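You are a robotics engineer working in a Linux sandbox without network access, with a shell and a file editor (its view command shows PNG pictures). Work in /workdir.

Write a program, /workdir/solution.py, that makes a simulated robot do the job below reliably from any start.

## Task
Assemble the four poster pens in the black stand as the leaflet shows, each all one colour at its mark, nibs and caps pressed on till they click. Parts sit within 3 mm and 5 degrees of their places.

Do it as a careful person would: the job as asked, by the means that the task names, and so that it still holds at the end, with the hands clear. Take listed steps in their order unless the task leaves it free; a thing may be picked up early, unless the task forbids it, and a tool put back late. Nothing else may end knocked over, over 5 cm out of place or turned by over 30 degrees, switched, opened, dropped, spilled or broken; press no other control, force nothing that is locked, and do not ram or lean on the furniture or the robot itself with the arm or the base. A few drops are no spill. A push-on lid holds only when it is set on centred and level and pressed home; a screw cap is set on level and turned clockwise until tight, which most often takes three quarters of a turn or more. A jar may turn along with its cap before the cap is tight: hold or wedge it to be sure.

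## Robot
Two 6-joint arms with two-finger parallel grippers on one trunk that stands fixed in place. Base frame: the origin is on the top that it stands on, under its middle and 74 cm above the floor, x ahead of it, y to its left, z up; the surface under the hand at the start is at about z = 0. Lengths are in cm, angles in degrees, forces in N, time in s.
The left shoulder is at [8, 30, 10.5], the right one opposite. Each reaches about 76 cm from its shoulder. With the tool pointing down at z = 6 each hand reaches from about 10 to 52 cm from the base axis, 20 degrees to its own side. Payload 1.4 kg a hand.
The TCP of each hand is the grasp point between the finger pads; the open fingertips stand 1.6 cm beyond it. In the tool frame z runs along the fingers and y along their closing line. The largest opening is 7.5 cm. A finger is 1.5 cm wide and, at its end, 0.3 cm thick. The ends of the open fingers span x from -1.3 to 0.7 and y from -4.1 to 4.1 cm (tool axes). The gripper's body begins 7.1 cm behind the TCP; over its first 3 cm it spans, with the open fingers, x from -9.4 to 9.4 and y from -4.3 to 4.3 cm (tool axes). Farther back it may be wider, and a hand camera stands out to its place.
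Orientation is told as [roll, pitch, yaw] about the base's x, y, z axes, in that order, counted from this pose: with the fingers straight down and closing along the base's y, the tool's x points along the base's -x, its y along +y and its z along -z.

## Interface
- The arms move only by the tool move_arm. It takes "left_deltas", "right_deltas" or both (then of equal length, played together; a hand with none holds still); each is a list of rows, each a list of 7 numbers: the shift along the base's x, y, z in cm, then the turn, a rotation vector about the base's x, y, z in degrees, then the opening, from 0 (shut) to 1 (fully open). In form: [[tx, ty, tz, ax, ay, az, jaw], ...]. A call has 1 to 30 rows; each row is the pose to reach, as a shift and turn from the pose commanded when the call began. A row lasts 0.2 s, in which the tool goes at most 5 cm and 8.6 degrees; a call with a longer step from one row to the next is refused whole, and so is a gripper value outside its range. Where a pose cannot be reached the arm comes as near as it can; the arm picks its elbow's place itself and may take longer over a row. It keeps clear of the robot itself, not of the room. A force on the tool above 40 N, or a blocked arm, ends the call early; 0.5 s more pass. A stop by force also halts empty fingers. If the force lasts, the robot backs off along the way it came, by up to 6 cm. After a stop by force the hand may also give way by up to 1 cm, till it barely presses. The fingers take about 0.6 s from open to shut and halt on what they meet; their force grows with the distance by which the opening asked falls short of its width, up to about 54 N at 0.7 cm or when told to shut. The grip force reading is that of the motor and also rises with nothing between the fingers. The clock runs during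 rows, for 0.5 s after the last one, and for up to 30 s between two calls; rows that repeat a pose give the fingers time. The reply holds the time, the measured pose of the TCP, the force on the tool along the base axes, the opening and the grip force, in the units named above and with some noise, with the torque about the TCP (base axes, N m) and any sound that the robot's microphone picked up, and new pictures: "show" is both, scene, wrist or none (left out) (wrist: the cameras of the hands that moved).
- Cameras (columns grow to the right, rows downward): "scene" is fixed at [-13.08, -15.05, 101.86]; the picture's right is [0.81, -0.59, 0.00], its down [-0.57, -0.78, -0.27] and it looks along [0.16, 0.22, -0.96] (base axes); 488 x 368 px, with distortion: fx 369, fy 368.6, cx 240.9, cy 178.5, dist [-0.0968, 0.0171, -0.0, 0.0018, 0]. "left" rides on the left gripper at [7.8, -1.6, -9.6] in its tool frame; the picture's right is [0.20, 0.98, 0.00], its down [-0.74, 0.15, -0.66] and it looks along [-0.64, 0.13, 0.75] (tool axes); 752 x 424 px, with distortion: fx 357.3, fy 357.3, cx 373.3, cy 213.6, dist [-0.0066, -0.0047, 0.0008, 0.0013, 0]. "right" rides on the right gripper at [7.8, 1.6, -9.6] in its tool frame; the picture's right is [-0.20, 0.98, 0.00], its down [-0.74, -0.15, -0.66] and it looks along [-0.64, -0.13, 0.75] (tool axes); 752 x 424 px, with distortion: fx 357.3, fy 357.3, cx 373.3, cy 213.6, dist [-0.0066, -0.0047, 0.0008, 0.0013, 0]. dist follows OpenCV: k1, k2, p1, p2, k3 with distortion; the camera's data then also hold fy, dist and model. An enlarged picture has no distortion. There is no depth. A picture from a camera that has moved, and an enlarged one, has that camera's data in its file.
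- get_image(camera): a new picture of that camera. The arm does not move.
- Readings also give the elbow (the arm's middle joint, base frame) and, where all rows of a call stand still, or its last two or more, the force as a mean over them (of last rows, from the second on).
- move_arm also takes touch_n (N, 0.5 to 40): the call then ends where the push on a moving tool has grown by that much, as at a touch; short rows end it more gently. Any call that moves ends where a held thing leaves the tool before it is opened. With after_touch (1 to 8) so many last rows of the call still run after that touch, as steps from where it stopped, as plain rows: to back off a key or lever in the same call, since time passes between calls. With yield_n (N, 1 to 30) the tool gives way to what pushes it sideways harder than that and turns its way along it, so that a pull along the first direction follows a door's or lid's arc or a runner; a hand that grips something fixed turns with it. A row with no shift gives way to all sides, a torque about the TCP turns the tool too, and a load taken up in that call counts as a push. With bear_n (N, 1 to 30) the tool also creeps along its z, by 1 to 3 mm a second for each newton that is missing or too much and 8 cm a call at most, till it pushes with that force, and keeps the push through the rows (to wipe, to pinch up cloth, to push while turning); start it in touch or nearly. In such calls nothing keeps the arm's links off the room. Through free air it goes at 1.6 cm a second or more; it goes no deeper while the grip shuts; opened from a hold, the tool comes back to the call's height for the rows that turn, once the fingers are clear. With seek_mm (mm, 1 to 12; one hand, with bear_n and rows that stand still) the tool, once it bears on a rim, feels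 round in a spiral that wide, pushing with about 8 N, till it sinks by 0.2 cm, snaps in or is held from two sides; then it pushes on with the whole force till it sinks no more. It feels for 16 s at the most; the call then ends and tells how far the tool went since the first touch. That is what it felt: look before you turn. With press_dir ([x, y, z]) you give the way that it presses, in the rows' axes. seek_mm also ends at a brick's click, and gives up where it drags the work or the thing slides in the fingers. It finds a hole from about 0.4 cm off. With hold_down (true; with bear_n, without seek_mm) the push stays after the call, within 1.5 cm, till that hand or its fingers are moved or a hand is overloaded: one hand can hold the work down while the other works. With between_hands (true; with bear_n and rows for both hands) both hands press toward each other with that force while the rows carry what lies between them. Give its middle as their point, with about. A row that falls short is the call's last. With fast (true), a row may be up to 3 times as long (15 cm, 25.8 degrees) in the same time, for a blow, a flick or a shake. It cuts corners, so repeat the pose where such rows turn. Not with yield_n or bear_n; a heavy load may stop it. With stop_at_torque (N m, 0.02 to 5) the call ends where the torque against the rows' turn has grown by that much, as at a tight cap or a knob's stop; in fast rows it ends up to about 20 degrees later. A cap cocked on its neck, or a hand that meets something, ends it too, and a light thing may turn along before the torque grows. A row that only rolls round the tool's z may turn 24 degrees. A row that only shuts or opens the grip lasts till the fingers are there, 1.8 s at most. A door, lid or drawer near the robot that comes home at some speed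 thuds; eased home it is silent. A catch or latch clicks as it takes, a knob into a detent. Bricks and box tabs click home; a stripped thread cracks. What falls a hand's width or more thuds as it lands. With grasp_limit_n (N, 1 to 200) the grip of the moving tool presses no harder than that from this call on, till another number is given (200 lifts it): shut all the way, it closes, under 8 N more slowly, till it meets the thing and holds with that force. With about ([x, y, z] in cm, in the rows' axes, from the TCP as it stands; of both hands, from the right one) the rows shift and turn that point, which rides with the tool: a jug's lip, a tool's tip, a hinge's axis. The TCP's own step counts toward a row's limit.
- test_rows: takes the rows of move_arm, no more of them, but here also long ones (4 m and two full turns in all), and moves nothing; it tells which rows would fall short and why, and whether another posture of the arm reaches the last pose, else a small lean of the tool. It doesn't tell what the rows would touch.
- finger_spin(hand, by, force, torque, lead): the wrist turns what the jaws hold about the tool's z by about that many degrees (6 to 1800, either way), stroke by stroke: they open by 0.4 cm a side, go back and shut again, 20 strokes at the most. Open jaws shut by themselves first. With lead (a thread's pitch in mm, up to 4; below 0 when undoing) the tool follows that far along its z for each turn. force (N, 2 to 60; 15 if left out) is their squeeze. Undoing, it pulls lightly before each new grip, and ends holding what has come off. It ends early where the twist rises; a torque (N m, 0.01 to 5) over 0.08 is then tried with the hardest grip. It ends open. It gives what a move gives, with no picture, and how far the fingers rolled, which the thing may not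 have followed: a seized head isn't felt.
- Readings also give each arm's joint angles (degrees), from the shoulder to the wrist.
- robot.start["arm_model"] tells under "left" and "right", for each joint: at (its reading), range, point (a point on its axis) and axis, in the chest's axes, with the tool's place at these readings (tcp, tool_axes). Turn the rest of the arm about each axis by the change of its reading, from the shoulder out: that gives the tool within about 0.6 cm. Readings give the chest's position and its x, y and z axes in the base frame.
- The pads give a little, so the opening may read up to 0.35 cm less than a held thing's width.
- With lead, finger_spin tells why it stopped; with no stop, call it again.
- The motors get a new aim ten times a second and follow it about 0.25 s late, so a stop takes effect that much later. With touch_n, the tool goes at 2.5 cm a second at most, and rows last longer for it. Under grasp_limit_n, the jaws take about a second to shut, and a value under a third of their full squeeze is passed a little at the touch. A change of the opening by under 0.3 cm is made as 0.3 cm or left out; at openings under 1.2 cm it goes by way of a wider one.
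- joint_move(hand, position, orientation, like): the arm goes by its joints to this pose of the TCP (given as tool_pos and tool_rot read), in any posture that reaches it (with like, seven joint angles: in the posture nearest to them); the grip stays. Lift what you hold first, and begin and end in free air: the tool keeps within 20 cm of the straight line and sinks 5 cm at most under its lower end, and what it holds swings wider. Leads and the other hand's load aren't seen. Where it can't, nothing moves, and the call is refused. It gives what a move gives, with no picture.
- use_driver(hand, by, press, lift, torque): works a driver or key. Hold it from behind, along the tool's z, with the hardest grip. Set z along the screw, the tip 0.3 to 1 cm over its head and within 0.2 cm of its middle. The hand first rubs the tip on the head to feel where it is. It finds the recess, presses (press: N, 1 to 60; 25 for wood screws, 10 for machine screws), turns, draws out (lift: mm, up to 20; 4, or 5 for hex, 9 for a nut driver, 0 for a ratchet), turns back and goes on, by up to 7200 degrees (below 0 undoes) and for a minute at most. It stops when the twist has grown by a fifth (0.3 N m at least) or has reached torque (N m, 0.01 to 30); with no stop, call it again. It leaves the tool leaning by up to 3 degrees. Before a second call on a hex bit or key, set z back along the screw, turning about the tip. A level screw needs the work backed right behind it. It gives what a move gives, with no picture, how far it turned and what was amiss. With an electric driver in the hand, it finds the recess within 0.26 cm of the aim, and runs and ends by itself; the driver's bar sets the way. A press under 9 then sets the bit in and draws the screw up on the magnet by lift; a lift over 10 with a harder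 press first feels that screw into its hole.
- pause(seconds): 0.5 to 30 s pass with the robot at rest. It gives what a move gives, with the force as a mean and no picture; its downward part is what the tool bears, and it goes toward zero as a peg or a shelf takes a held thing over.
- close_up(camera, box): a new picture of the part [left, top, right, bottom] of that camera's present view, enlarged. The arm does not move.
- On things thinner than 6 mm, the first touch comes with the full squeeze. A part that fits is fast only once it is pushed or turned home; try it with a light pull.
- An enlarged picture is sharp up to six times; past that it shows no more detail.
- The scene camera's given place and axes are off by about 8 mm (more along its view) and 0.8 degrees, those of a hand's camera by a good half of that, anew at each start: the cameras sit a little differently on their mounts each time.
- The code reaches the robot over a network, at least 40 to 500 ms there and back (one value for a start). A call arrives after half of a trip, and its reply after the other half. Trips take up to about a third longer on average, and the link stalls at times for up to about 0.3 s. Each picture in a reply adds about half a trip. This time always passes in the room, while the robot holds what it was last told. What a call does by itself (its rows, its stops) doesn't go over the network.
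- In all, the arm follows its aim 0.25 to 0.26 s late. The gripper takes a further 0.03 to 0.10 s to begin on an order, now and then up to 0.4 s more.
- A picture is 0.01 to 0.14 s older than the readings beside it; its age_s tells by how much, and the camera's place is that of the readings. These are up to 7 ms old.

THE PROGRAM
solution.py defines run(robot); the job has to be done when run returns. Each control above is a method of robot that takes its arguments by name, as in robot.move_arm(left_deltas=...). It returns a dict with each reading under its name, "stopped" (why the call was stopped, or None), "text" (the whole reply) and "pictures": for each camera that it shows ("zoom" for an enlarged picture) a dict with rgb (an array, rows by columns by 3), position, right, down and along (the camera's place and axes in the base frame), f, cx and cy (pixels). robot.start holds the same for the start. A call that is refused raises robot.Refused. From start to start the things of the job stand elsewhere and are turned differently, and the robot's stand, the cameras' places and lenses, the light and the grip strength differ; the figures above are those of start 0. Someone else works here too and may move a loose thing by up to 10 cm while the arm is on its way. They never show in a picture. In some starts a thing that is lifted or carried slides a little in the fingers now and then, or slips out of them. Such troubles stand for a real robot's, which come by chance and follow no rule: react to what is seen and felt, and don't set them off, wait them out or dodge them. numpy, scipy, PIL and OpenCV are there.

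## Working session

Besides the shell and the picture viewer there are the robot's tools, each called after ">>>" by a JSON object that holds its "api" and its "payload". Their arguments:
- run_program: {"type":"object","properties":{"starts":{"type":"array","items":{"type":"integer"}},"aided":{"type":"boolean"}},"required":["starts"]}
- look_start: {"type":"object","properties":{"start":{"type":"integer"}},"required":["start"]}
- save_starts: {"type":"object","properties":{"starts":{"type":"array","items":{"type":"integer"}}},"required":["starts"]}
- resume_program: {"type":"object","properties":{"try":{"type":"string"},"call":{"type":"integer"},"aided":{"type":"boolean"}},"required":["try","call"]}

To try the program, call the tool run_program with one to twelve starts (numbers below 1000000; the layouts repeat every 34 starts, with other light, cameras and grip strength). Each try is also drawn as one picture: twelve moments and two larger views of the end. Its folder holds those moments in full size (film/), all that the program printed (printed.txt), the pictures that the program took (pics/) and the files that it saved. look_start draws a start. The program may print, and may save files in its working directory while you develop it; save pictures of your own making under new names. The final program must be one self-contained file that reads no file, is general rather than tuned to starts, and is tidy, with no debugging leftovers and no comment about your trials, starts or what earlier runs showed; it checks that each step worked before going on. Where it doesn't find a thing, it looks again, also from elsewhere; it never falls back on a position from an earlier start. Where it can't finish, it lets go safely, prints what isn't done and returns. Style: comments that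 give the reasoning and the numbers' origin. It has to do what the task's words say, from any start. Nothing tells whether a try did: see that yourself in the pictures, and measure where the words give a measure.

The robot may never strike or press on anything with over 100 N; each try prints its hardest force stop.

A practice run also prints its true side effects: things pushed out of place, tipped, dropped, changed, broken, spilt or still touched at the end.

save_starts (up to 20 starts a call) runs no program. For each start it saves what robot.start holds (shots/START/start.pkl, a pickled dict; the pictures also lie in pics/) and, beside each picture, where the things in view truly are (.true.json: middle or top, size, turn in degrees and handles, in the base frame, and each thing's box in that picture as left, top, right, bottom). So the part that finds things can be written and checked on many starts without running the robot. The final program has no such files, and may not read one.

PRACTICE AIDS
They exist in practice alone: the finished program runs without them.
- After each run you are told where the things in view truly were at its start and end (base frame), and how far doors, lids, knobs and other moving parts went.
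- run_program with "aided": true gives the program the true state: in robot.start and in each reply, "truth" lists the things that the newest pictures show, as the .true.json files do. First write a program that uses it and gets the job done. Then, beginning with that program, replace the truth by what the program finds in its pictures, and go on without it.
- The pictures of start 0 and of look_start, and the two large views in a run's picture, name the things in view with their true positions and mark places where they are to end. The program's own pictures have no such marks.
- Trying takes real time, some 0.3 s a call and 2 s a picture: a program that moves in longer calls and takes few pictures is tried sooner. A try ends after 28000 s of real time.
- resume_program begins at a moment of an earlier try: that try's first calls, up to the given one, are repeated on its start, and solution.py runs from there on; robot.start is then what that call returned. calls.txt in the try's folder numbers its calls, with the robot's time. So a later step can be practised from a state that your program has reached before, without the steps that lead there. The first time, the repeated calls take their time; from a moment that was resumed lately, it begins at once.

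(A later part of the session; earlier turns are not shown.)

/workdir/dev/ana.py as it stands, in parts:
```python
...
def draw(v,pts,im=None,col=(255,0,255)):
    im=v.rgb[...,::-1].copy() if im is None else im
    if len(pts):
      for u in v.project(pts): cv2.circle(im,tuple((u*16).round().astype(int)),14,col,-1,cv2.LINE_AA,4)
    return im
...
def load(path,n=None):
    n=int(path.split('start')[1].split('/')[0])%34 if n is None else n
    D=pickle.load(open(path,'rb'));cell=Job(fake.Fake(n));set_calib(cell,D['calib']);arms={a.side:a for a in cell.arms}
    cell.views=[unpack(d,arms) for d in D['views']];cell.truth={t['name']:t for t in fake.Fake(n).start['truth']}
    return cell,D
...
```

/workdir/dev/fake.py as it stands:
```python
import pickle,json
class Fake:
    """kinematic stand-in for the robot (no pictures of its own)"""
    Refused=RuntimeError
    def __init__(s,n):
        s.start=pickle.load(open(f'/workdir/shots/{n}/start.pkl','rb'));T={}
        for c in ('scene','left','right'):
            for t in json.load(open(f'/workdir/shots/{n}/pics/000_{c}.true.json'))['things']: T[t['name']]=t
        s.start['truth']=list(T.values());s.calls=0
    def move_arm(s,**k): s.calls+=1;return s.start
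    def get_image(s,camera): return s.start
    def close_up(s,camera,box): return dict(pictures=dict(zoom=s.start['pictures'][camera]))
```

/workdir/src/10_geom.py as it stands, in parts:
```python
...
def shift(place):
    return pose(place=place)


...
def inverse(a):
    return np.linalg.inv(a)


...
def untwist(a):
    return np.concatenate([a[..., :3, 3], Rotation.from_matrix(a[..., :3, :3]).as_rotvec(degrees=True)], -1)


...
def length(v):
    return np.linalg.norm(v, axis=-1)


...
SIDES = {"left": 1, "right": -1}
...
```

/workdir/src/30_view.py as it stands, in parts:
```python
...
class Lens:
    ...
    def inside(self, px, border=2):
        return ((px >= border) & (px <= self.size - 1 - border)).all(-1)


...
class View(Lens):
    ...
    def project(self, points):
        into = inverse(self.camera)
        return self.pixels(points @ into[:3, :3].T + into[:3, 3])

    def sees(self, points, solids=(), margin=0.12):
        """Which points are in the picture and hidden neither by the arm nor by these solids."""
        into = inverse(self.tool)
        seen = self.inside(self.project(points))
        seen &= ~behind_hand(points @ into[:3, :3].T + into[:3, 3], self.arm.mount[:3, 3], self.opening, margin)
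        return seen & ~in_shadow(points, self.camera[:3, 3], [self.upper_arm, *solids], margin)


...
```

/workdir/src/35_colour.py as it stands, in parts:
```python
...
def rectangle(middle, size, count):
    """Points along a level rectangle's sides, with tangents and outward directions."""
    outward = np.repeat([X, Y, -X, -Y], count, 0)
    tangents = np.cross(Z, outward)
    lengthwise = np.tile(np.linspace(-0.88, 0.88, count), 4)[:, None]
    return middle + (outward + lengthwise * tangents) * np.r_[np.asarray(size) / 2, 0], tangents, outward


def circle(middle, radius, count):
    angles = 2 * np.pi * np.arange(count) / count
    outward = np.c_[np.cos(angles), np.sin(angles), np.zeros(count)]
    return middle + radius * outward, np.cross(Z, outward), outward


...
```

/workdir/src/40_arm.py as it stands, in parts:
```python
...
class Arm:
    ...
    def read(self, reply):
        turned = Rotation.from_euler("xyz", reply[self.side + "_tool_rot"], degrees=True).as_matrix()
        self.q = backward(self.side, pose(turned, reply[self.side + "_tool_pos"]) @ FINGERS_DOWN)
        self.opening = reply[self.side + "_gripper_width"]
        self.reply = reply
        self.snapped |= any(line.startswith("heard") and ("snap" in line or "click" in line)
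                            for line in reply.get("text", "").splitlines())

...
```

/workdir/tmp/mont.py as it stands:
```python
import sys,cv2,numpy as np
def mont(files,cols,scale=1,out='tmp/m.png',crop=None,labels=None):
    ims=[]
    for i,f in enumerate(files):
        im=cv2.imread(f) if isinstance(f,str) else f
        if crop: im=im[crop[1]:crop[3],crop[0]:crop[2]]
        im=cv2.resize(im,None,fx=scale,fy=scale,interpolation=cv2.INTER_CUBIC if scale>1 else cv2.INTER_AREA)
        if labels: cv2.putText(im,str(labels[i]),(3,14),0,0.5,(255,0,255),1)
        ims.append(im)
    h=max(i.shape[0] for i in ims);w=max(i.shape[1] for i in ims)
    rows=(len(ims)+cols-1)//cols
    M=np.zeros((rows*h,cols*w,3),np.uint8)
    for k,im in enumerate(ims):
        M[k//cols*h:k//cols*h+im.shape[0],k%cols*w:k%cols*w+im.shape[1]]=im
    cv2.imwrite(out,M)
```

>>> {"api": "run_program", "payload": {"starts": [26,27,28,29,30,31,32,33]}}

```text
start 26: the program ran to its end; ended at 260 s after 93 calls; force stops 0; side effects: none; picture: runs/028_start26/film.png
truly, at the start (base frame, cm): iron pen stand middle [17.7, 15.1, 1.9], turned -162.0 degrees; red ink core middle [16.4, 38.0, 4.6], turned -90.0 degrees; yellow pen barrel middle [21.6, 43.0, 5.2], turned -90.0 degrees; green ink core middle [16.4, 43.0, 4.6], turned -90.0 degrees; blue pen barrel middle [21.6, 38.0, 5.2], turned -90.0 degrees; blue ink core middle [16.4, 33.0, 4.6], turned -90.0 degrees; red pen nib middle [11.3, -15.5, 0.7], turned 133.0 degrees; red pen cap middle [21.6, -4.0, 3.4], turned -90.0 degrees; yellow pen nib middle [16.4, -9.0, 2.7], turned -90.0 degrees; yellow pen cap middle [23.3, -12.5, 2.4], turned 20.0 degrees; green pen nib middle [13.6, -0.7, 0.7], turned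 176.0 degrees; green pen cap middle [24.5, -24.6, 1.0], turned -3.0 degrees; blue pen nib middle [16.4, -14.0, 2.7], turned -90.0 degrees; blue pen cap middle [18.0, -5.4, 2.4], turned -55.0 degrees; barrel rack middle [19.0, 35.5, 1.2], turned -90.0 degrees; teal t-shirt middle [43.3, -48.0, 3.0], its own corners (two of the hem, then the upper outer ends) [[35.6, -45.9, 0.2], [42.2, -50.9, 0.5], [42.1, -56.6, 0.1], [37.8, -39.1, 0.1]], the middle of its top edge [53.2, -50.5, 0.9], 18% lying open
truly, at the end (base frame, cm): iron pen stand middle [17.7, 15.1, 1.9], turned -162.0 degrees; red pen barrel middle [21.6, 33.0, 5.2], turned -90.0 degrees; yellow pen barrel middle [21.6, 43.0, 5.2], turned -90.0 degrees; yellow ink core middle [16.4, 28.0, 4.6], turned -90.0 degrees; green pen barrel middle [21.6, 28.0, 5.2], turned -90.0 degrees; green ink core middle [16.4, 43.0, 4.6], turned -90.0 degrees; blue pen barrel middle [21.6, 38.0, 5.2], turned -90.0 degrees; blue ink core middle [16.4, 33.0, 4.6], turned -90.0 degrees; red pen nib middle [11.3, -15.5, 0.7], turned 133.0 degrees; red pen cap middle [21.6, -4.0, 3.4], turned -90.0 degrees; yellow pen nib middle [16.4, -9.0, 2.7], turned -90.0 degrees; yellow pen cap middle [23.3, -12.5, 2.4], turned 20.0 degrees; green pen nib middle [13.6, -0.7, 0.7], turned 176.0 degrees; green pen cap middle [24.5, -24.6, 1.0], turned -3.0 degrees; blue pen nib middle [16.4, -14.0, 2.7], turned -90.0 degrees; blue pen cap middle [18.0, -5.4, 2.4], turned -55.0 degrees
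SURVEYED 40 [] 21 views; racks 2 leaflet True cpu 66

start 27: the program ran to its end; ended at 217 s after 83 calls; force stops 0; side effects: none; picture: runs/028_start27/film.png
truly, at the start (base frame, cm): iron pen stand middle [22.8, 32.6, 1.9], turned -63.0 degrees; red pen barrel middle [22.5, 53.4, 5.2], turned -91.0 degrees; red ink core middle [17.3, 58.4, 4.6], turned -91.0 degrees; yellow pen barrel middle [22.6, 63.4, 5.2], turned -91.0 degrees; green pen barrel middle [22.4, 48.4, 5.2], turned -91.0 degrees; green ink core middle [17.4, 63.4, 4.6], turned -91.0 degrees; blue pen barrel middle [22.5, 58.4, 5.2], turned -91.0 degrees; blue ink core middle [17.3, 53.4, 4.6], turned -91.0 degrees; red pen nib middle [15.7, -3.2, 0.7], turned -35.0 degrees; red pen cap middle [21.6, 16.0, 3.4], turned -90.0 degrees; yellow pen nib middle [13.4, 9.3, 0.7], turned -131.0 degrees; yellow pen cap middle [20.0, 5.5, 2.4], turned -167.0 degrees; green pen nib middle [12.7, 15.6, 0.7], turned -110.0 degrees; green pen cap middle [21.6, 1.0, 3.4], turned -90.0 degrees; blue pen nib middle [11.9, 2.2, 0.7], turned -147.0 degrees; blue pen cap middle [21.6, 11.0, 3.4], turned -90.0 degrees
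truly, at the end (base frame, cm): iron pen stand middle [22.8, 32.6, 1.9], turned -63.0 degrees; red pen barrel middle [22.5, 53.4, 5.2], turned -91.0 degrees; red ink core middle [17.3, 58.4, 4.6], turned -91.0 degrees; yellow pen barrel middle [22.6, 63.4, 5.2], turned -91.0 degrees; yellow ink core middle [17.2, 48.4, 4.6], turned -91.0 degrees; green pen barrel middle [22.4, 48.4, 5.2], turned -91.0 degrees; green ink core middle [17.4, 63.4, 4.6], turned -91.0 degrees; blue pen barrel middle [22.5, 58.4, 5.2], turned -91.0 degrees; blue ink core middle [17.3, 53.4, 4.6], turned -91.0 degrees; red pen nib middle [15.7, -3.2, 0.7], turned -35.0 degrees; red pen cap middle [21.6, 16.0, 3.4], turned -90.0 degrees; yellow pen nib middle [13.4, 9.3, 0.7], turned -131.0 degrees; yellow pen cap middle [20.0, 5.5, 2.4], turned -167.0 degrees; green pen nib middle [12.7, 15.6, 0.7], turned -110.0 degrees; green pen cap middle [21.6, 1.0, 3.4], turned -90.0 degrees; blue pen nib middle [11.9, 2.2, 0.7], turned -147.0 degrees
SURVEYED 36 [] 18 views; racks 2 leaflet True cpu 54

start 28: the program ran to its end; ended at 266 s after 97 calls; force stops 0; side effects: none; picture: runs/028_start28/film.png
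truly, at the start (base frame, cm): iron pen stand middle [18.2, 12.9, 1.9], turned 50.0 degrees; red pen barrel middle [21.9, 33.5, 5.2], turned -88.0 degrees; red ink core middle [16.6, 38.3, 4.6], turned -88.0 degrees; yellow pen barrel middle [21.6, 43.5, 5.2], turned -88.0 degrees; yellow ink core middle [16.8, 28.3, 4.6], turned -88.0 degrees; green pen barrel middle [22.0, 28.5, 5.2], turned -88.0 degrees; green ink core middle [16.4, 43.3, 4.6], turned -88.0 degrees; blue pen barrel middle [21.7, 38.5, 5.2], turned -88.0 degrees; blue ink core middle [16.7, 33.3, 4.6], turned -88.0 degrees; red pen cap middle [21.4, -2.5, 2.4], turned 10.0 degrees; yellow pen nib middle [16.4, -9.0, 2.7], turned -90.0 degrees; green pen nib middle [11.9, -2.7, 0.7], turned 167.0 degrees; green pen cap middle [21.6, -19.0, 3.4], turned -90.0 degrees; blue pen cap middle [21.6, -9.0, 3.4], turned -90.0 degrees; barrel rack middle [19.2, 35.9, 1.2], turned -88.0 degrees; teal t-shirt middle [43.3, -48.0, 3.0], its own corners (two of the hem, then the upper outer ends) [[35.6, -45.9, 0.2], [42.2, -50.9, 0.5], [42.1, -56.6, 0.1], [37.8, -39.1, 0.1]], the middle of its top edge [53.2, -50.5, 0.9], 18% lying open
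truly, at the end (base frame, cm): iron pen stand middle [18.2, 12.9, 1.9], turned 50.0 degrees; red pen barrel middle [21.9, 33.5, 5.2], turned -88.0 degrees; red ink core middle [16.6, 38.3, 4.6], turned -88.0 degrees; yellow pen barrel middle [21.6, 43.5, 5.2], turned -88.0 degrees; yellow ink core middle [16.8, 28.3, 4.6], turned -88.0 degrees; green pen barrel middle [22.0, 28.5, 5.2], turned -88.0 degrees; green ink core middle [16.4, 43.3, 4.6], turned -88.0 degrees; blue pen barrel middle [21.7, 38.5, 5.2], turned -88.0 degrees; blue ink core middle [16.7, 33.3, 4.6], turned -88.0 degrees; red pen nib middle [13.4, -23.6, 0.7], turned -140.0 degrees; red pen cap middle [21.4, -2.5, 2.4], turned 10.0 degrees; yellow pen nib middle [16.4, -9.0, 2.7], turned -90.0 degrees; yellow pen cap middle [25.6, -14.1, 1.0], turned -9.0 degrees; green pen nib middle [11.9, -2.7, 0.7], turned 167.0 degrees; green pen cap middle [21.6, -19.0, 3.4], turned -90.0 degrees; blue pen cap middle [21.6, -9.0, 3.4], turned -90.0 degrees
SURVEYED 44 [] 21 views; racks 2 leaflet True cpu 67

start 29: the program ran to its end; ended at 240 s after 84 calls; force stops 0; side effects: none; picture: runs/028_start29/film.png
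truly, at the start (base frame, cm): iron pen stand middle [18.2, 12.4, 1.9], turned 172.0 degrees; red pen barrel middle [21.6, 33.4, 5.2], turned -93.0 degrees; red ink core middle [16.6, 38.6, 4.6], turned -93.0 degrees; yellow pen barrel middle [22.1, 43.4, 5.2], turned -93.0 degrees; yellow ink core middle [16.2, 28.6, 4.6], turned -93.0 degrees; green pen barrel middle [21.4, 28.4, 5.2], turned -93.0 degrees; green ink core middle [16.9, 43.6, 4.6], turned -93.0 degrees; blue pen barrel middle [21.8, 38.4, 5.2], turned -93.0 degrees; blue ink core middle [16.4, 33.6, 4.6], turned -93.0 degrees; red pen nib middle [20.5, -22.5, 0.7], turned 1.0 degrees; yellow pen nib middle [11.2, -7.7, 0.7], turned -132.0 degrees; yellow pen cap middle [21.6, -14.0, 3.4], turned -90.0 degrees; green pen nib middle [13.5, -0.5, 0.7], turned 159.0 degrees; green pen cap middle [21.6, -19.0, 3.4], turned -90.0 degrees; blue pen nib middle [16.4, -14.0, 2.7], turned -90.0 degrees; pen set leaflet middle [43.5, 22.4, 13.3], turned -92.0 degrees
truly, at the end (base frame, cm): iron pen stand middle [18.2, 12.4, 1.9], turned 172.0 degrees; red pen barrel middle [21.6, 33.4, 5.2], turned -93.0 degrees; red ink core middle [16.6, 38.6, 4.6], turned -93.0 degrees; yellow pen barrel middle [22.1, 43.4, 5.2], turned -93.0 degrees; yellow ink core middle [16.2, 28.6, 4.6], turned -93.0 degrees; green pen barrel middle [21.4, 28.4, 5.2], turned -93.0 degrees; green ink core middle [16.9, 43.6, 4.6], turned -93.0 degrees; blue pen barrel middle [21.8, 38.4, 5.2], turned -93.0 degrees; blue ink core middle [16.4, 33.6, 4.6], turned -93.0 degrees; red pen nib middle [20.5, -22.5, 0.7], turned 1.0 degrees; red pen cap middle [21.6, -4.0, 3.4], turned -90.0 degrees; yellow pen nib middle [11.2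, -7.7, 0.7], turned -132.0 degrees; yellow pen cap middle [21.6, -14.0, 3.4], turned -90.0 degrees; green pen nib middle [13.5, -0.5, 0.7], turned 159.0 degrees; green pen cap middle [21.6, -19.0, 3.4], turned -90.0 degrees; blue pen nib middle [16.4, -14.0, 2.7], turned -90.0 degrees
SURVEYED 36 [] 18 views; racks 2 leaflet True cpu 59

start 30: the program ran to its end; ended at 218 s after 80 calls; force stops 0; side effects: none; picture: runs/028_start30/film.png
truly, at the start (base frame, cm): iron pen stand middle [18.9, 14.1, 1.9], turned -131.0 degrees; red pen barrel middle [21.6, 33.0, 5.2], turned -90.0 degrees; red ink core middle [16.4, 38.0, 4.6], turned -90.0 degrees; yellow pen barrel middle [21.6, 43.0, 5.2], turned -90.0 degrees; yellow ink core middle [16.4, 28.0, 4.6], turned -90.0 degrees; green pen barrel middle [21.6, 28.0, 5.2], turned -90.0 degrees; green ink core middle [16.4, 43.0, 4.6], turned -90.0 degrees; blue pen barrel middle [21.6, 38.0, 5.2], turned -90.0 degrees; blue ink core middle [16.4, 33.0, 4.6], turned -90.0 degrees; red pen cap middle [19.0, -4.2, 2.4], turned -37.0 degrees; yellow pen nib middle [16.4, -9.0, 2.7], turned -90.0 degrees; yellow pen cap middle [21.6, -14.0, 3.4], turned -90.0 degrees; green pen nib middle [11.8, -5.8, 0.7], turned -105.0 degrees; green pen cap middle [21.6, -19.0, 3.4], turned -90.0 degrees; blue pen nib middle [16.4, -14.0, 2.7], turned -90.0 degrees; blue pen cap middle [21.6, -9.0, 3.4], turned -90.0 degrees
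truly, at the end (base frame, cm): iron pen stand middle [18.9, 14.1, 1.9], turned -131.0 degrees; red pen barrel middle [21.6, 33.0, 5.2], turned -90.0 degrees; red ink core middle [16.4, 38.0, 4.6], turned -90.0 degrees; yellow pen barrel middle [21.6, 43.0, 5.2], turned -90.0 degrees; yellow ink core middle [16.4, 28.0, 4.6], turned -90.0 degrees; green pen barrel middle [21.6, 28.0, 5.2], turned -90.0 degrees; green ink core middle [16.4, 43.0, 4.6], turned -90.0 degrees; blue pen barrel middle [21.6, 38.0, 5.2], turned -90.0 degrees; blue ink core middle [16.4, 33.0, 4.6], turned -90.0 degrees; green pen nib middle [11.8, -5.8, 0.7], turned -105.0 degrees; barrel rack middle [19.0, 35.5, 1.2], turned -90.0 degrees; pen set leaflet middle [41.2, 14.2, 13.3], turned -92.0 degrees
SURVEYED 34 [] 17 views; racks 2 leaflet True cpu 64

start 31: the program ran to its end; ended at 296 s after 99 calls; force stops 0; side effects: none; picture: runs/028_start31/film.png
truly, at the start (base frame, cm): iron pen stand middle [18.9, 11.6, 1.9], turned 13.0 degrees; red pen barrel middle [21.6, 33.0, 5.2], turned -90.0 degrees; yellow pen barrel middle [21.6, 43.0, 5.2], turned -90.0 degrees; yellow ink core middle [16.4, 28.0, 4.6], turned -90.0 degrees; green pen barrel middle [21.6, 28.0, 5.2], turned -90.0 degrees; blue pen barrel middle [21.6, 38.0, 5.2], turned -90.0 degrees; blue ink core middle [16.4, 33.0, 4.6], turned -90.0 degrees; red pen cap middle [23.6, 6.2, 1.0], turned 92.0 degrees; yellow pen nib middle [16.4, -9.0, 2.7], turned -90.0 degrees; yellow pen cap middle [21.6, -14.0, 3.4], turned -90.0 degrees; green pen nib middle [13.1, -6.2, 1.3], turned 169.0 degrees; blue pen nib middle [11.2, -14.4, 0.7], turned 160.0 degrees; blue pen cap middle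 [29.9, -1.9, 1.0], turned 49.0 degrees; barrel rack middle [19.0, 35.5, 1.2], turned -90.0 degrees; teal t-shirt middle [43.3, -48.0, 3.0], its own corners (two of the hem, then the upper outer ends) [[35.6, -45.9, 0.2], [42.2, -50.9, 0.5], [42.1, -56.6, 0.1], [37.8, -39.1, 0.1]], the middle of its top edge [53.2, -50.5, 0.9], 18% lying open; pen set leaflet middle [44.1, 3.8, 13.3], turned -84.0 degrees
truly, at the end (base frame, cm): iron pen stand middle [18.9, 11.6, 1.9], turned 13.0 degrees; red pen barrel middle [21.6, 33.0, 5.2], turned -90.0 degrees; yellow pen barrel middle [21.6, 43.0, 5.2], turned -90.0 degrees; yellow ink core middle [16.4, 28.0, 4.6], turned -90.0 degrees; green pen barrel middle [21.6, 28.0, 5.2], turned -90.0 degrees; blue pen barrel middle [21.6, 38.0, 5.2], turned -90.0 degrees; blue ink core middle [16.4, 33.0, 4.6], turned -90.0 degrees; red pen nib middle [12.9, -20.2, 0.7], turned 150.0 degrees; red pen cap middle [23.6, 6.2, 1.0], turned 92.0 degrees; yellow pen nib middle [16.4, -9.0, 2.7], turned -90.0 degrees; yellow pen cap middle [21.6, -14.0, 3.4], turned -90.0 degrees; green pen nib middle [13.1, -6.2, 1.3], turned 169.0 degrees; green pen cap middle [20.1, -17.8, 2.4], turned 128.0 degrees; blue pen nib middle [11.2, -14.4, 0.7], turned 160.0 degrees; blue pen cap middle [29.9, -1.9, 1.0], turned 49.0 degrees; nib rack middle [19.0, -11.5, 1.0], turned -90.0 degrees
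SURVEYED 40 [] 21 views; racks 2 leaflet True cpu 82

start 32: the program ran to its end; ended at 368 s after 122 calls; force stops 0; side effects: none; picture: runs/028_start32/film.png
truly, at the start (base frame, cm): iron pen stand middle [16.5, 11.6, 1.9], turned -59.0 degrees; red pen barrel middle [21.6, 33.0, 5.2], turned -90.0 degrees; red ink core middle [16.4, 38.0, 4.6], turned -90.0 degrees; yellow pen barrel middle [21.6, 43.0, 5.2], turned -90.0 degrees; green pen barrel middle [21.6, 28.0, 5.2], turned -90.0 degrees; green ink core middle [16.4, 43.0, 4.6], turned -90.0 degrees; blue pen barrel middle [21.6, 38.0, 5.2], turned -90.0 degrees; blue ink core middle [16.4, 33.0, 4.6], turned -90.0 degrees; red pen cap middle [25.2, -2.1, 1.0], turned 24.0 degrees; yellow pen nib middle [11.4, -11.0, 0.7], turned 128.0 degrees; yellow pen cap middle [21.6, -14.0, 3.4], turned -90.0 degrees; green pen nib middle [16.4, -4.0, 2.7], turned -90.0 degrees; green pen cap middle [29.8, -20.3, 1.0], turned -176.0 degrees; blue pen nib middle [16.4, -14.0, 2.7], turned -90.0 degrees; blue pen cap middle [21.6, -9.0, 3.4], turned -90.0 degrees; barrel rack middle [19.0, 35.5, 1.2], turned -90.0 degrees
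truly, at the end (base frame, cm): iron pen stand middle [16.5, 11.6, 1.9], turned -59.0 degrees; red pen barrel middle [21.6, 33.0, 5.2], turned -90.0 degrees; red ink core middle [16.4, 38.0, 4.6], turned -90.0 degrees; yellow pen barrel middle [21.6, 43.0, 5.2], turned -90.0 degrees; yellow ink core middle [16.4, 28.0, 4.6], turned -90.0 degrees; green pen barrel middle [21.6, 28.0, 5.2], turned -90.0 degrees; green ink core middle [16.4, 43.0, 4.6], turned -90.0 degrees; blue pen barrel middle [21.6, 38.0, 5.2], turned -90.0 degrees; blue ink core middle [16.4, 33.0, 4.6], turned -90.0 degrees; red pen cap middle [25.2, -2.1, 1.0], turned 24.0 degrees; yellow pen nib middle [11.4, -11.0, 0.7], turned 128.0 degrees; yellow pen cap middle [21.6, -14.0, 3.4], turned -90.0 degrees; green pen nib middle [16.4, -4.0, 2.7], turned -90.0 degrees; green pen cap middle [29.8, -20.3, 1.0], turned -176.0 degrees; blue pen nib middle [16.4, -14.0, 2.7], turned -90.0 degrees; blue pen cap middle [21.6, -9.0, 3.4], turned -90.0 degrees
SURVEYED 51 ['yellow nib'] 28 views; racks 2 leaflet True cpu 91

start 33: the program ran to its end; ended at 284 s after 108 calls; force stops 0; side effects: none; picture: runs/028_start33/film.png
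truly, at the start (base frame, cm): iron pen stand middle [16.2, 14.7, 1.9], turned -179.0 degrees; red pen barrel middle [21.6, 43.0, 5.2], turned -90.0 degrees; red ink core middle [16.4, 48.0, 4.6], turned -90.0 degrees; yellow pen barrel middle [21.6, 53.0, 5.2], turned -90.0 degrees; yellow ink core middle [16.4, 38.0, 4.6], turned -90.0 degrees; green pen barrel middle [21.6, 38.0, 5.2], turned -90.0 degrees; green ink core middle [16.4, 53.0, 4.6], turned -90.0 degrees; blue pen barrel middle [21.6, 48.0, 5.2], turned -90.0 degrees; blue ink core middle [16.4, 43.0, 4.6], turned -90.0 degrees; red pen nib middle [18.7, -12.2, 1.3], turned -80.0 degrees; red pen cap middle [22.9, 9.0, 1.0], turned 89.0 degrees; yellow pen nib middle [16.4, 1.0, 2.7], turned -90.0 degrees; yellow pen cap middle [21.6, -4.0, 3.4], turned -90.0 degrees; green pen nib middle [16.4, 6.0, 2.7], turned -90.0 degrees; green pen cap middle [20.1, -7.7, 2.4], turned 133.0 degrees; blue pen nib middle [12.0, -8.5, 0.7], turned -96.0 degrees
truly, at the end (base frame, cm): iron pen stand middle [16.2, 14.7, 1.9], turned -179.0 degrees; red pen barrel middle [21.6, 43.0, 5.2], turned -90.0 degrees; green pen barrel middle [21.6, 38.0, 5.2], turned -90.0 degrees; blue pen barrel middle [21.6, 48.0, 5.2], turned -90.0 degrees; red pen nib middle [18.7, -12.2, 1.3], turned -80.0 degrees; red pen cap middle [22.9, 9.0, 1.0], turned 89.0 degrees; yellow pen nib middle [16.4, 1.0, 2.7], turned -90.0 degrees; yellow pen cap middle [21.6, -4.0, 3.4], turned -90.0 degrees; green pen nib middle [16.4, 6.0, 2.7], turned -90.0 degrees; green pen cap middle [20.1, -7.7, 2.4], turned 133.0 degrees; blue pen nib middle [12.0, -8.5, 0.7], turned -96.0 degrees; blue pen cap middle [21.6, 1.0, 3.4], turned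 -90.0 degrees; nib rack middle [19.0, -1.5, 1.0], turned -90.0 degrees; pen set leaflet middle [44.0, 13.3, 13.3], turned -85.0 degrees; teal t-shirt middle [43.3, -38.0, 3.0], its own corners (two of the hem, then the upper outer ends) [[35.6, -35.9, 0.2], [42.2, -40.9, 0.5], [42.1, -46.6, 0.1], [37.8, -29.1, 0.1]], the middle of its top edge [53.2, -40.5, 0.9], 18% lying open
SURVEYED 47 [] 23 views; racks 2 leaflet True cpu 79
```

```bash
cd /workdir; python3 dev/chk.py 27 28 2>&1 | tail -20; python3 -c "
import cv2;im=cv2.imread('/workdir/tmp/a.png');cv2.imwrite('/workdir/tmp/a.png',cv2.resize(im,None,fx=.8,fy=.8,interpolation=cv2.INTER_AREA))"
```

```text
5 [ 0.1 -0.4  0. ] [] []
6 [-2.5  0.4 -0. ] [] [('green cap', [0.6, -0.3, 0.0], 1)]
16 [ 0.4  0.3 -0. ] [] []
18 [-0.4 -0.2  0. ] [] []
19 [0.9 0.  0. ] [] []
20 [-0.  0. -0.] [] []
21 [0.  0.3 0. ] ['MISSING red cap'] [('red barrel', [0.2, -37.1, -2.5], 178)]
22 [-0.4 -0.3  0. ] [] [('blue barrel', [-0.1, -0.3, 0.2], 175), ('blue core', [-0.4, -0.5, -0.1], 0), ('green cap', [0.5, -0.3, -1.3], -34)]
23 [ 0.4 -0.4  0. ] [] [('red barrel', [0.6, -0.0, 0.0], 0), ('yellow barrel', [0.7, 0.2, 0.0], 0), ('blue barrel', [0.7, 0.1, -0.0], 0), ('yellow core', [0.7, -0.3, 2.2], 1), ('red cap', [-0.2, -0.4, -0.5], -27)]
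24 [-1.2 -0.1  0. ] [] []
26 [-0.8  0.4  0. ] [] []
27 [-0.7  0.1  0. ] [] []
28 [ 0.2 -0.3  0. ] [] []
29 [0.1 0.2 0. ] [] [('red barrel', [-0.1, -37.2, -1.9], 175), ('blue core', [0.0, -0.6, -0.1], 1)]
30 [0.8 0.3 0. ] [] []
31 [-1.2 -0.4  0. ] [] []
32 [-1.6  0.4  0. ] ['MISSING yellow nib'] []
33 [-0.1  0.1 -0. ] [] [('red core', [0.9, 3.1, -1.6], 90), ('green core', [-0.9, 0.6, -0.0], 0), ('blue core', [1.0, 3.2, -0.0], 0)]
```

View /workdir/tmp/a.png

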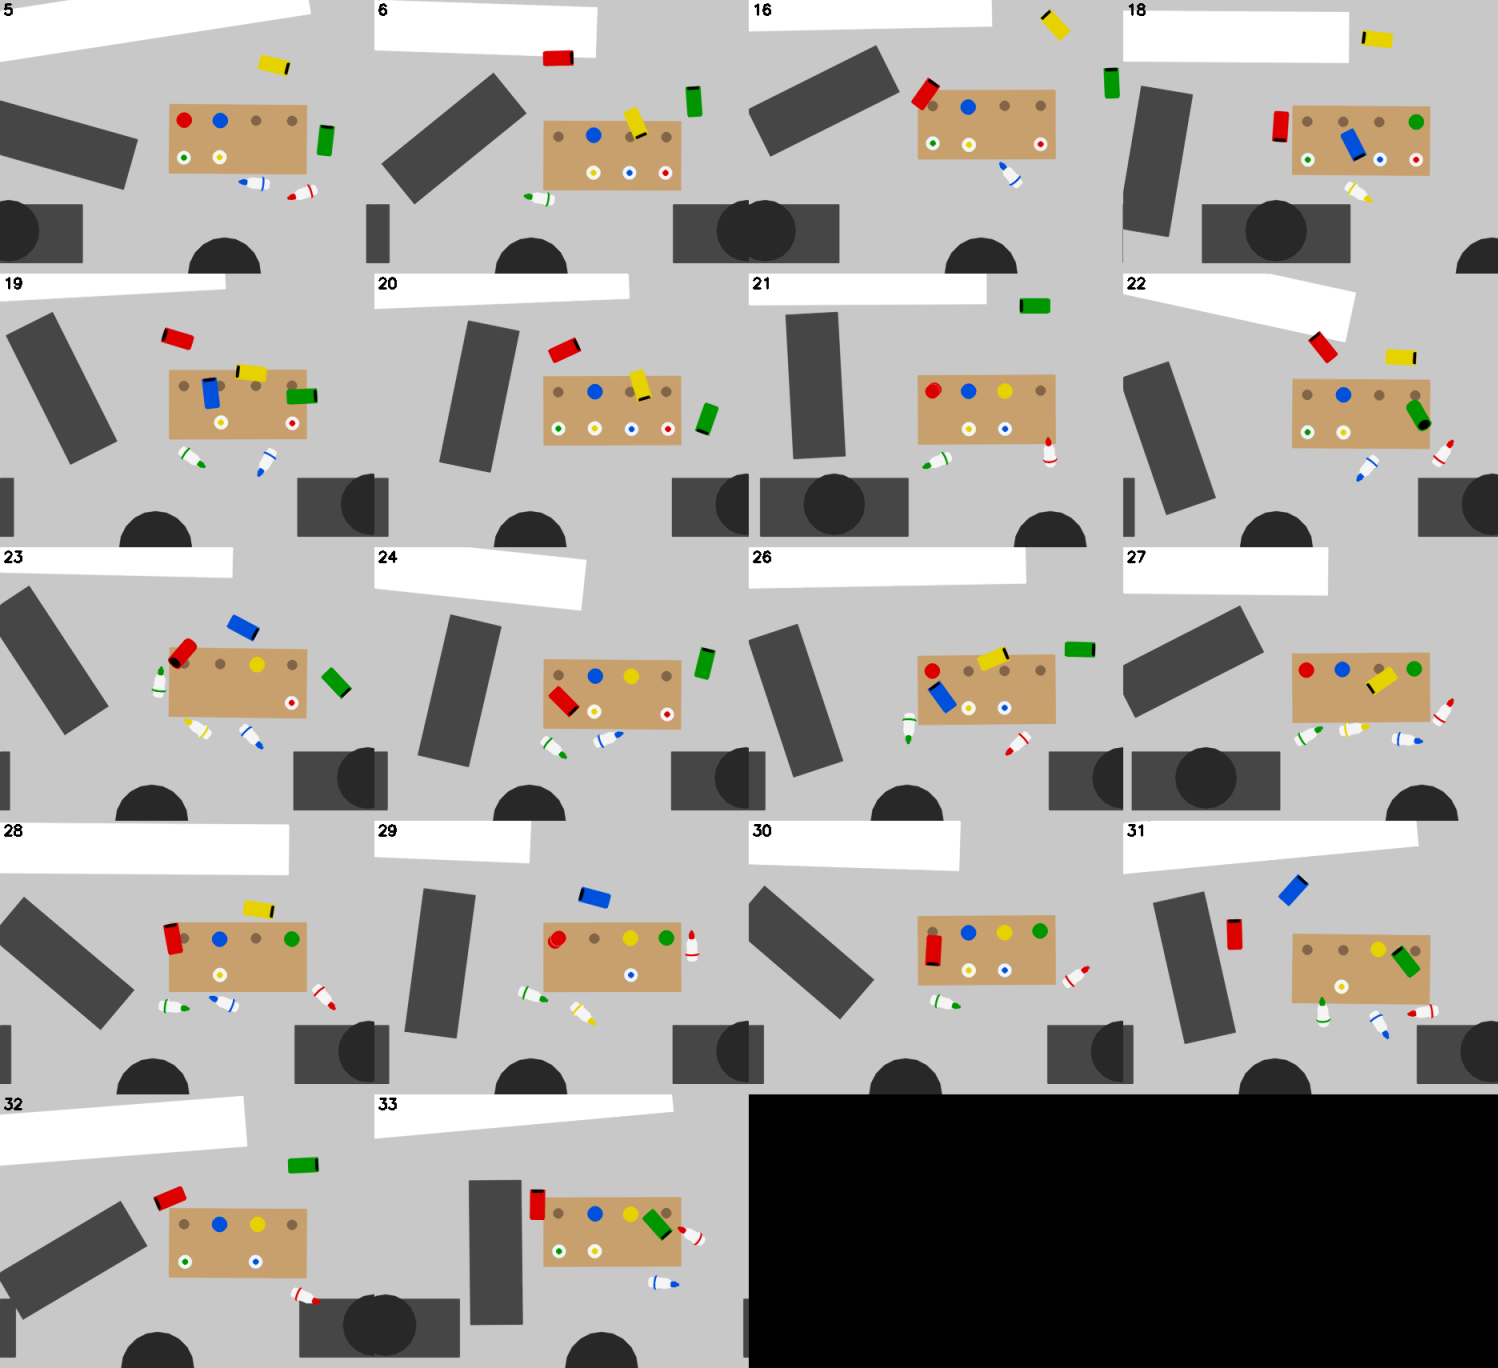

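```bash
cd /workdir && grep -A1 "red core\|blue core" runs/028_start33/log.txt | grep -v "^--" | paste - - | cut -c1-150; echo; grep -A1 "yellow nib" runs/028_start32/log.txt | grep -v "^--" | paste - - | cut -c1-150; echo; grep -B1 -A1 "green cap" runs/027_start22/log.txt| grep -v "^--" | paste - - - | cut -c1-200; echo;  grep -B1 -A1 "red cap" runs/027_start23/log.txt| grep -v "^--" | paste - - - | cut -c1-200; cat dev/shots.py
```

```text
seen #8 red core m0.44 f0.52 n79 [21.84 43.56  2.96] tilt 1.6	   second 0.45 1
seen #9 red core m0.32 f0.37 n99 [19.59  8.58 -0.02] tilt 1.9	   second 0.05 1
seen #11 red core m0.87 f0.91 n54 [18.07 54.66  3.13] tilt 89.7	   second 0.2 1
seen #11 blue core m0.95 f0.96 n72 [16.3  42.95  2.39] tilt 0.2	   second 0.35 1

seen #6 yellow nib m0.40 f0.72 n152 [ 10.97 -12.29   0.87] tilt 98.2	   second 0.07 1
seen #15 yellow nib m0.31 f0.72 n185 [ 10.93 -12.16   1.1 ] tilt 98.1	   second 0.17 1
SURVEYED 51 ['yellow nib']	

   flip None 0.85 0.92 0.0	seen #0 green cap m0.88 f0.92 n111 [ 15.92 -19.75   2.61] tilt 90.3	   second 0.8 0.0
   flip 0.06 0.46 0.72 -0.31	seen #2 green cap m0.67 f0.72 n60 [ 17.06 -21.73   0.15] tilt 55.3	   second 0.38 0.31
   flip None 0.9 0.89 0.0	seen #10 green cap m0.83 f0.89 n105 [ 15.56 -20.03   1.87] tilt 91.8	   second 0.92 0.18
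   flip 0.02 0.41 0.97 -1.55	seen #15 green cap m0.88 f0.97 n58 [ 16.96 -20.57  -0.02] tilt 54.8	   second 0.35 1.68

   flip 0.04 0.42 0.65 -0.09	seen #0 red cap m0.53 f0.65 n62 [16.08 41.09  3.69] tilt 92.2	   second 0.09 0.09
   flip None 0.96 0.81 0.0	seen #2 red cap m0.92 f0.96 n124 [22.19 -2.46  2.56] tilt 90.1	   second 0.91 0.0
   flip 0.01 0.52 0.94 -1.77	seen #4 red cap m0.91 f0.94 n90 [22.04 -2.96  1.42] tilt 62.7	   second 0.41 1.77
exec(open('/workdir/dev/ana.py').read())
r=sys.argv[1];p=glob.glob('/workdir/runs/%03d_*/state.pkl'%int(r))[0] if r.isdigit() else r
sel=None
if len(sys.argv)>2:
    sel=[]
    for t in sys.argv[2].split(','):
        a=t.split('-');sel+=range(int(a[0]),int(a[-1])+1)
n=len(sel) if sel else 99
shots(p,sel,*((4,.62) if n>6 else (3,.8) if n>4 else (2,1)))
```

```bash
cd /workdir && for s in "028_start33 11" "028_start32 6,15" "027_start22 0,15" "027_start23 4"; do set -- $s; python3 dev/shots.py runs/$1/state.pkl $2; cp tmp/a.png tmp/b_$1.png; done; python3 - <<'E'
import cv2,numpy as np
r=lambda n:cv2.imread('/workdir/tmp/b_%s.png'%n)
a,b,c,d=r('028_start33'),r('028_start32'),r('027_start22'),r('027_start23')
cv2.imwrite('/workdir/tmp/a.png',np.vstack([np.hstack([a[:,:752],d[:,:752]]),b,c]))
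E
```

```text
(no output)
```

View /workdir/tmp/a.png

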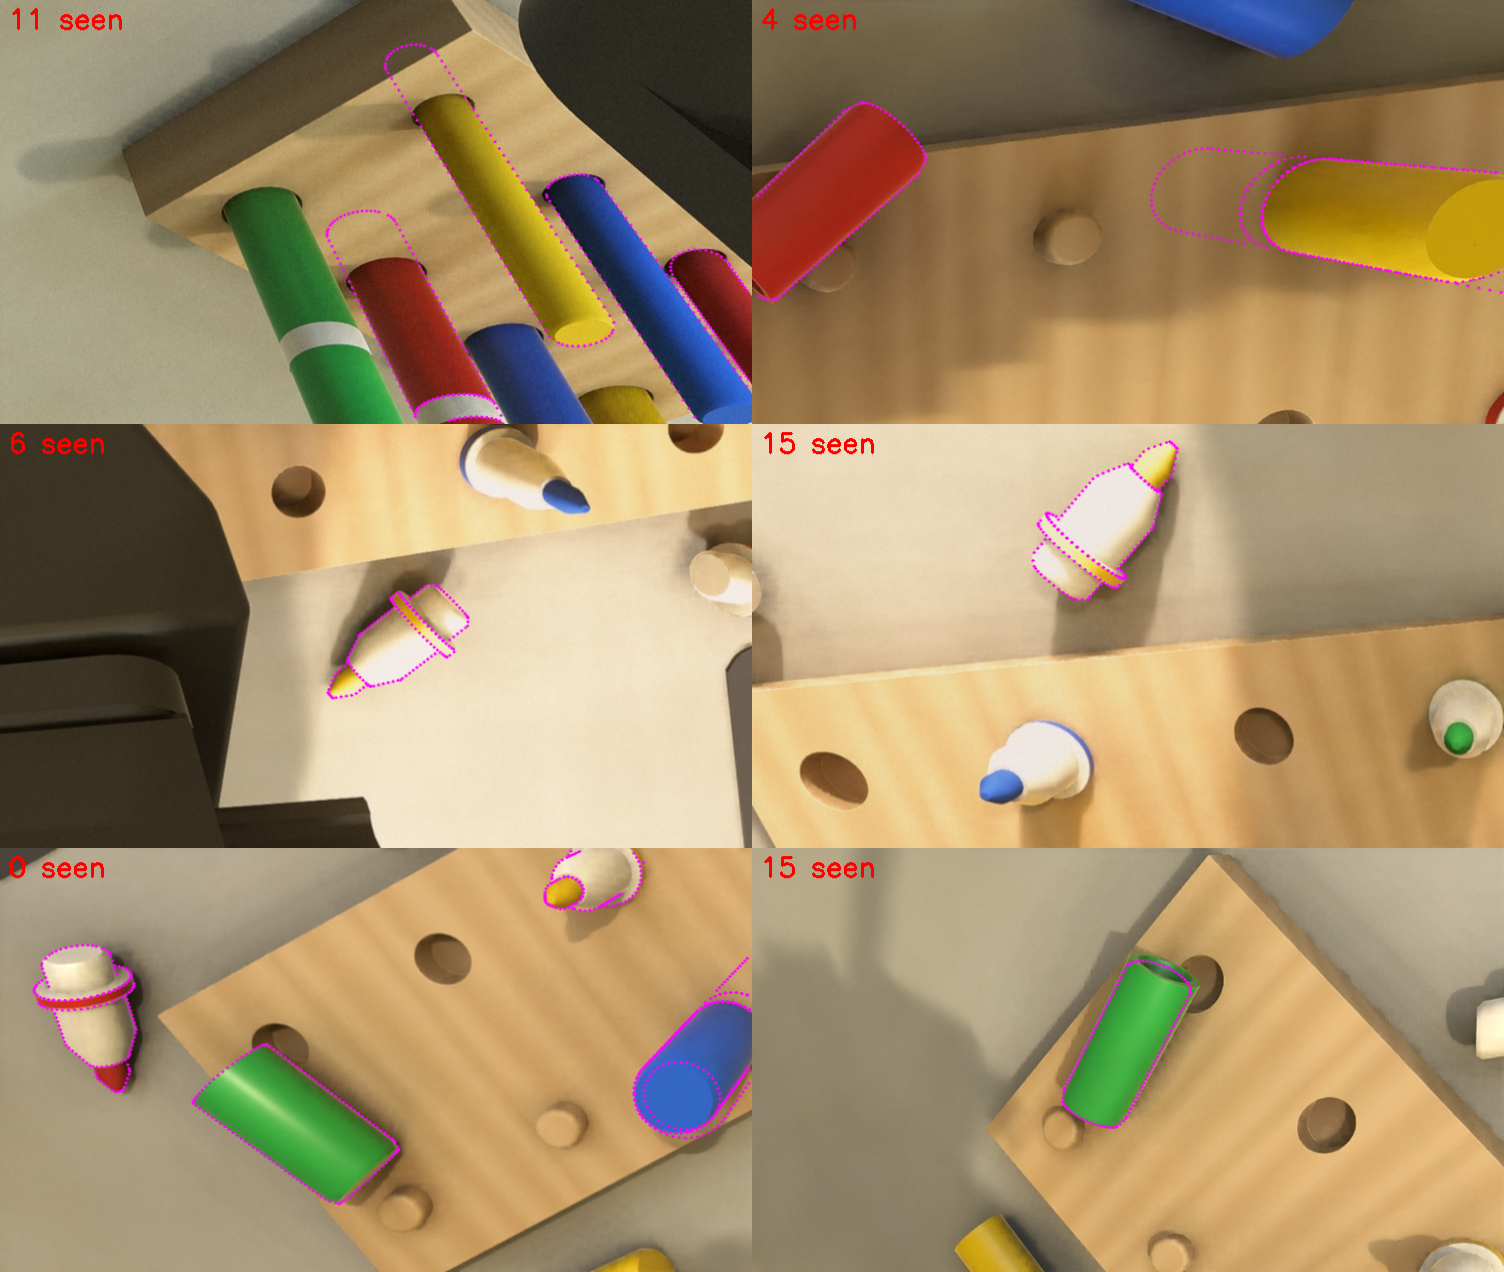

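```bash
cd /workdir && python3 - <<'E'
exec(open('/workdir/dev/ana.py').read())
out=[]
for f in ['runs/027_start6/state.pkl','runs/028_start32/state.pkl','runs/027_start19/state.pkl']:
    cell,D=load(f)
    for a in cell.arms: print(a.side,a.errors,untwist(inverse(shift([6,30*SIDES[a.side],10.5]))@a.base@shift([6,30*SIDES[a.side],10.5])))
    for y in (30,-30):
        P=rectangle([5.6,y,.5],(8,20.5),40)[0]
        v=max(cell.views,key=lambda v:v.sees(P[:40]).mean()/length(v.camera[:3,3]-[9,y,0]))
        im=draw(v,P[v.inside(v.project(P))]);M=np.vstack([circle([0,0,z],5,40)[0] for z in (0,9)]);draw(v,M[v.inside(v.project(M))],im,(255,255,0));out.append(im)
mont(out,2,.9,out='/workdir/tmp/a.png')
E
```

```text
left [-0.54  0.47  0.2   1.53  0.41 -2.3 ] [-1.47  0.28 -0.08 -0.19 -0.88 -0.  ]
right [-0.64 -0.23  0.35  9.64  3.16  1.44] [ 1.47 -0.28 -0.76 -0.75 -0.5  -0.  ]
left [-0.14 -0.2   0.36  3.62  1.03 -1.77] [ 0.1   0.09 -0.32  0.25 -0.53 -0.  ]
right [ 0.23  0.46 -0.    3.49 -0.81 -3.53] [-0.11 -0.09 -0.2   0.07 -0.72  0.  ]
left [-0.16  0.15  0.16 -2.39  0.95  0.66] [-0.19  0.03  0.18 -0.14 -0.58 -0.  ]
right [-0.    0.94 -0.35 -2.14  0.41  1.38] [ 0.18 -0.03  0.09 -0.22 -1.11 -0.  ]
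```

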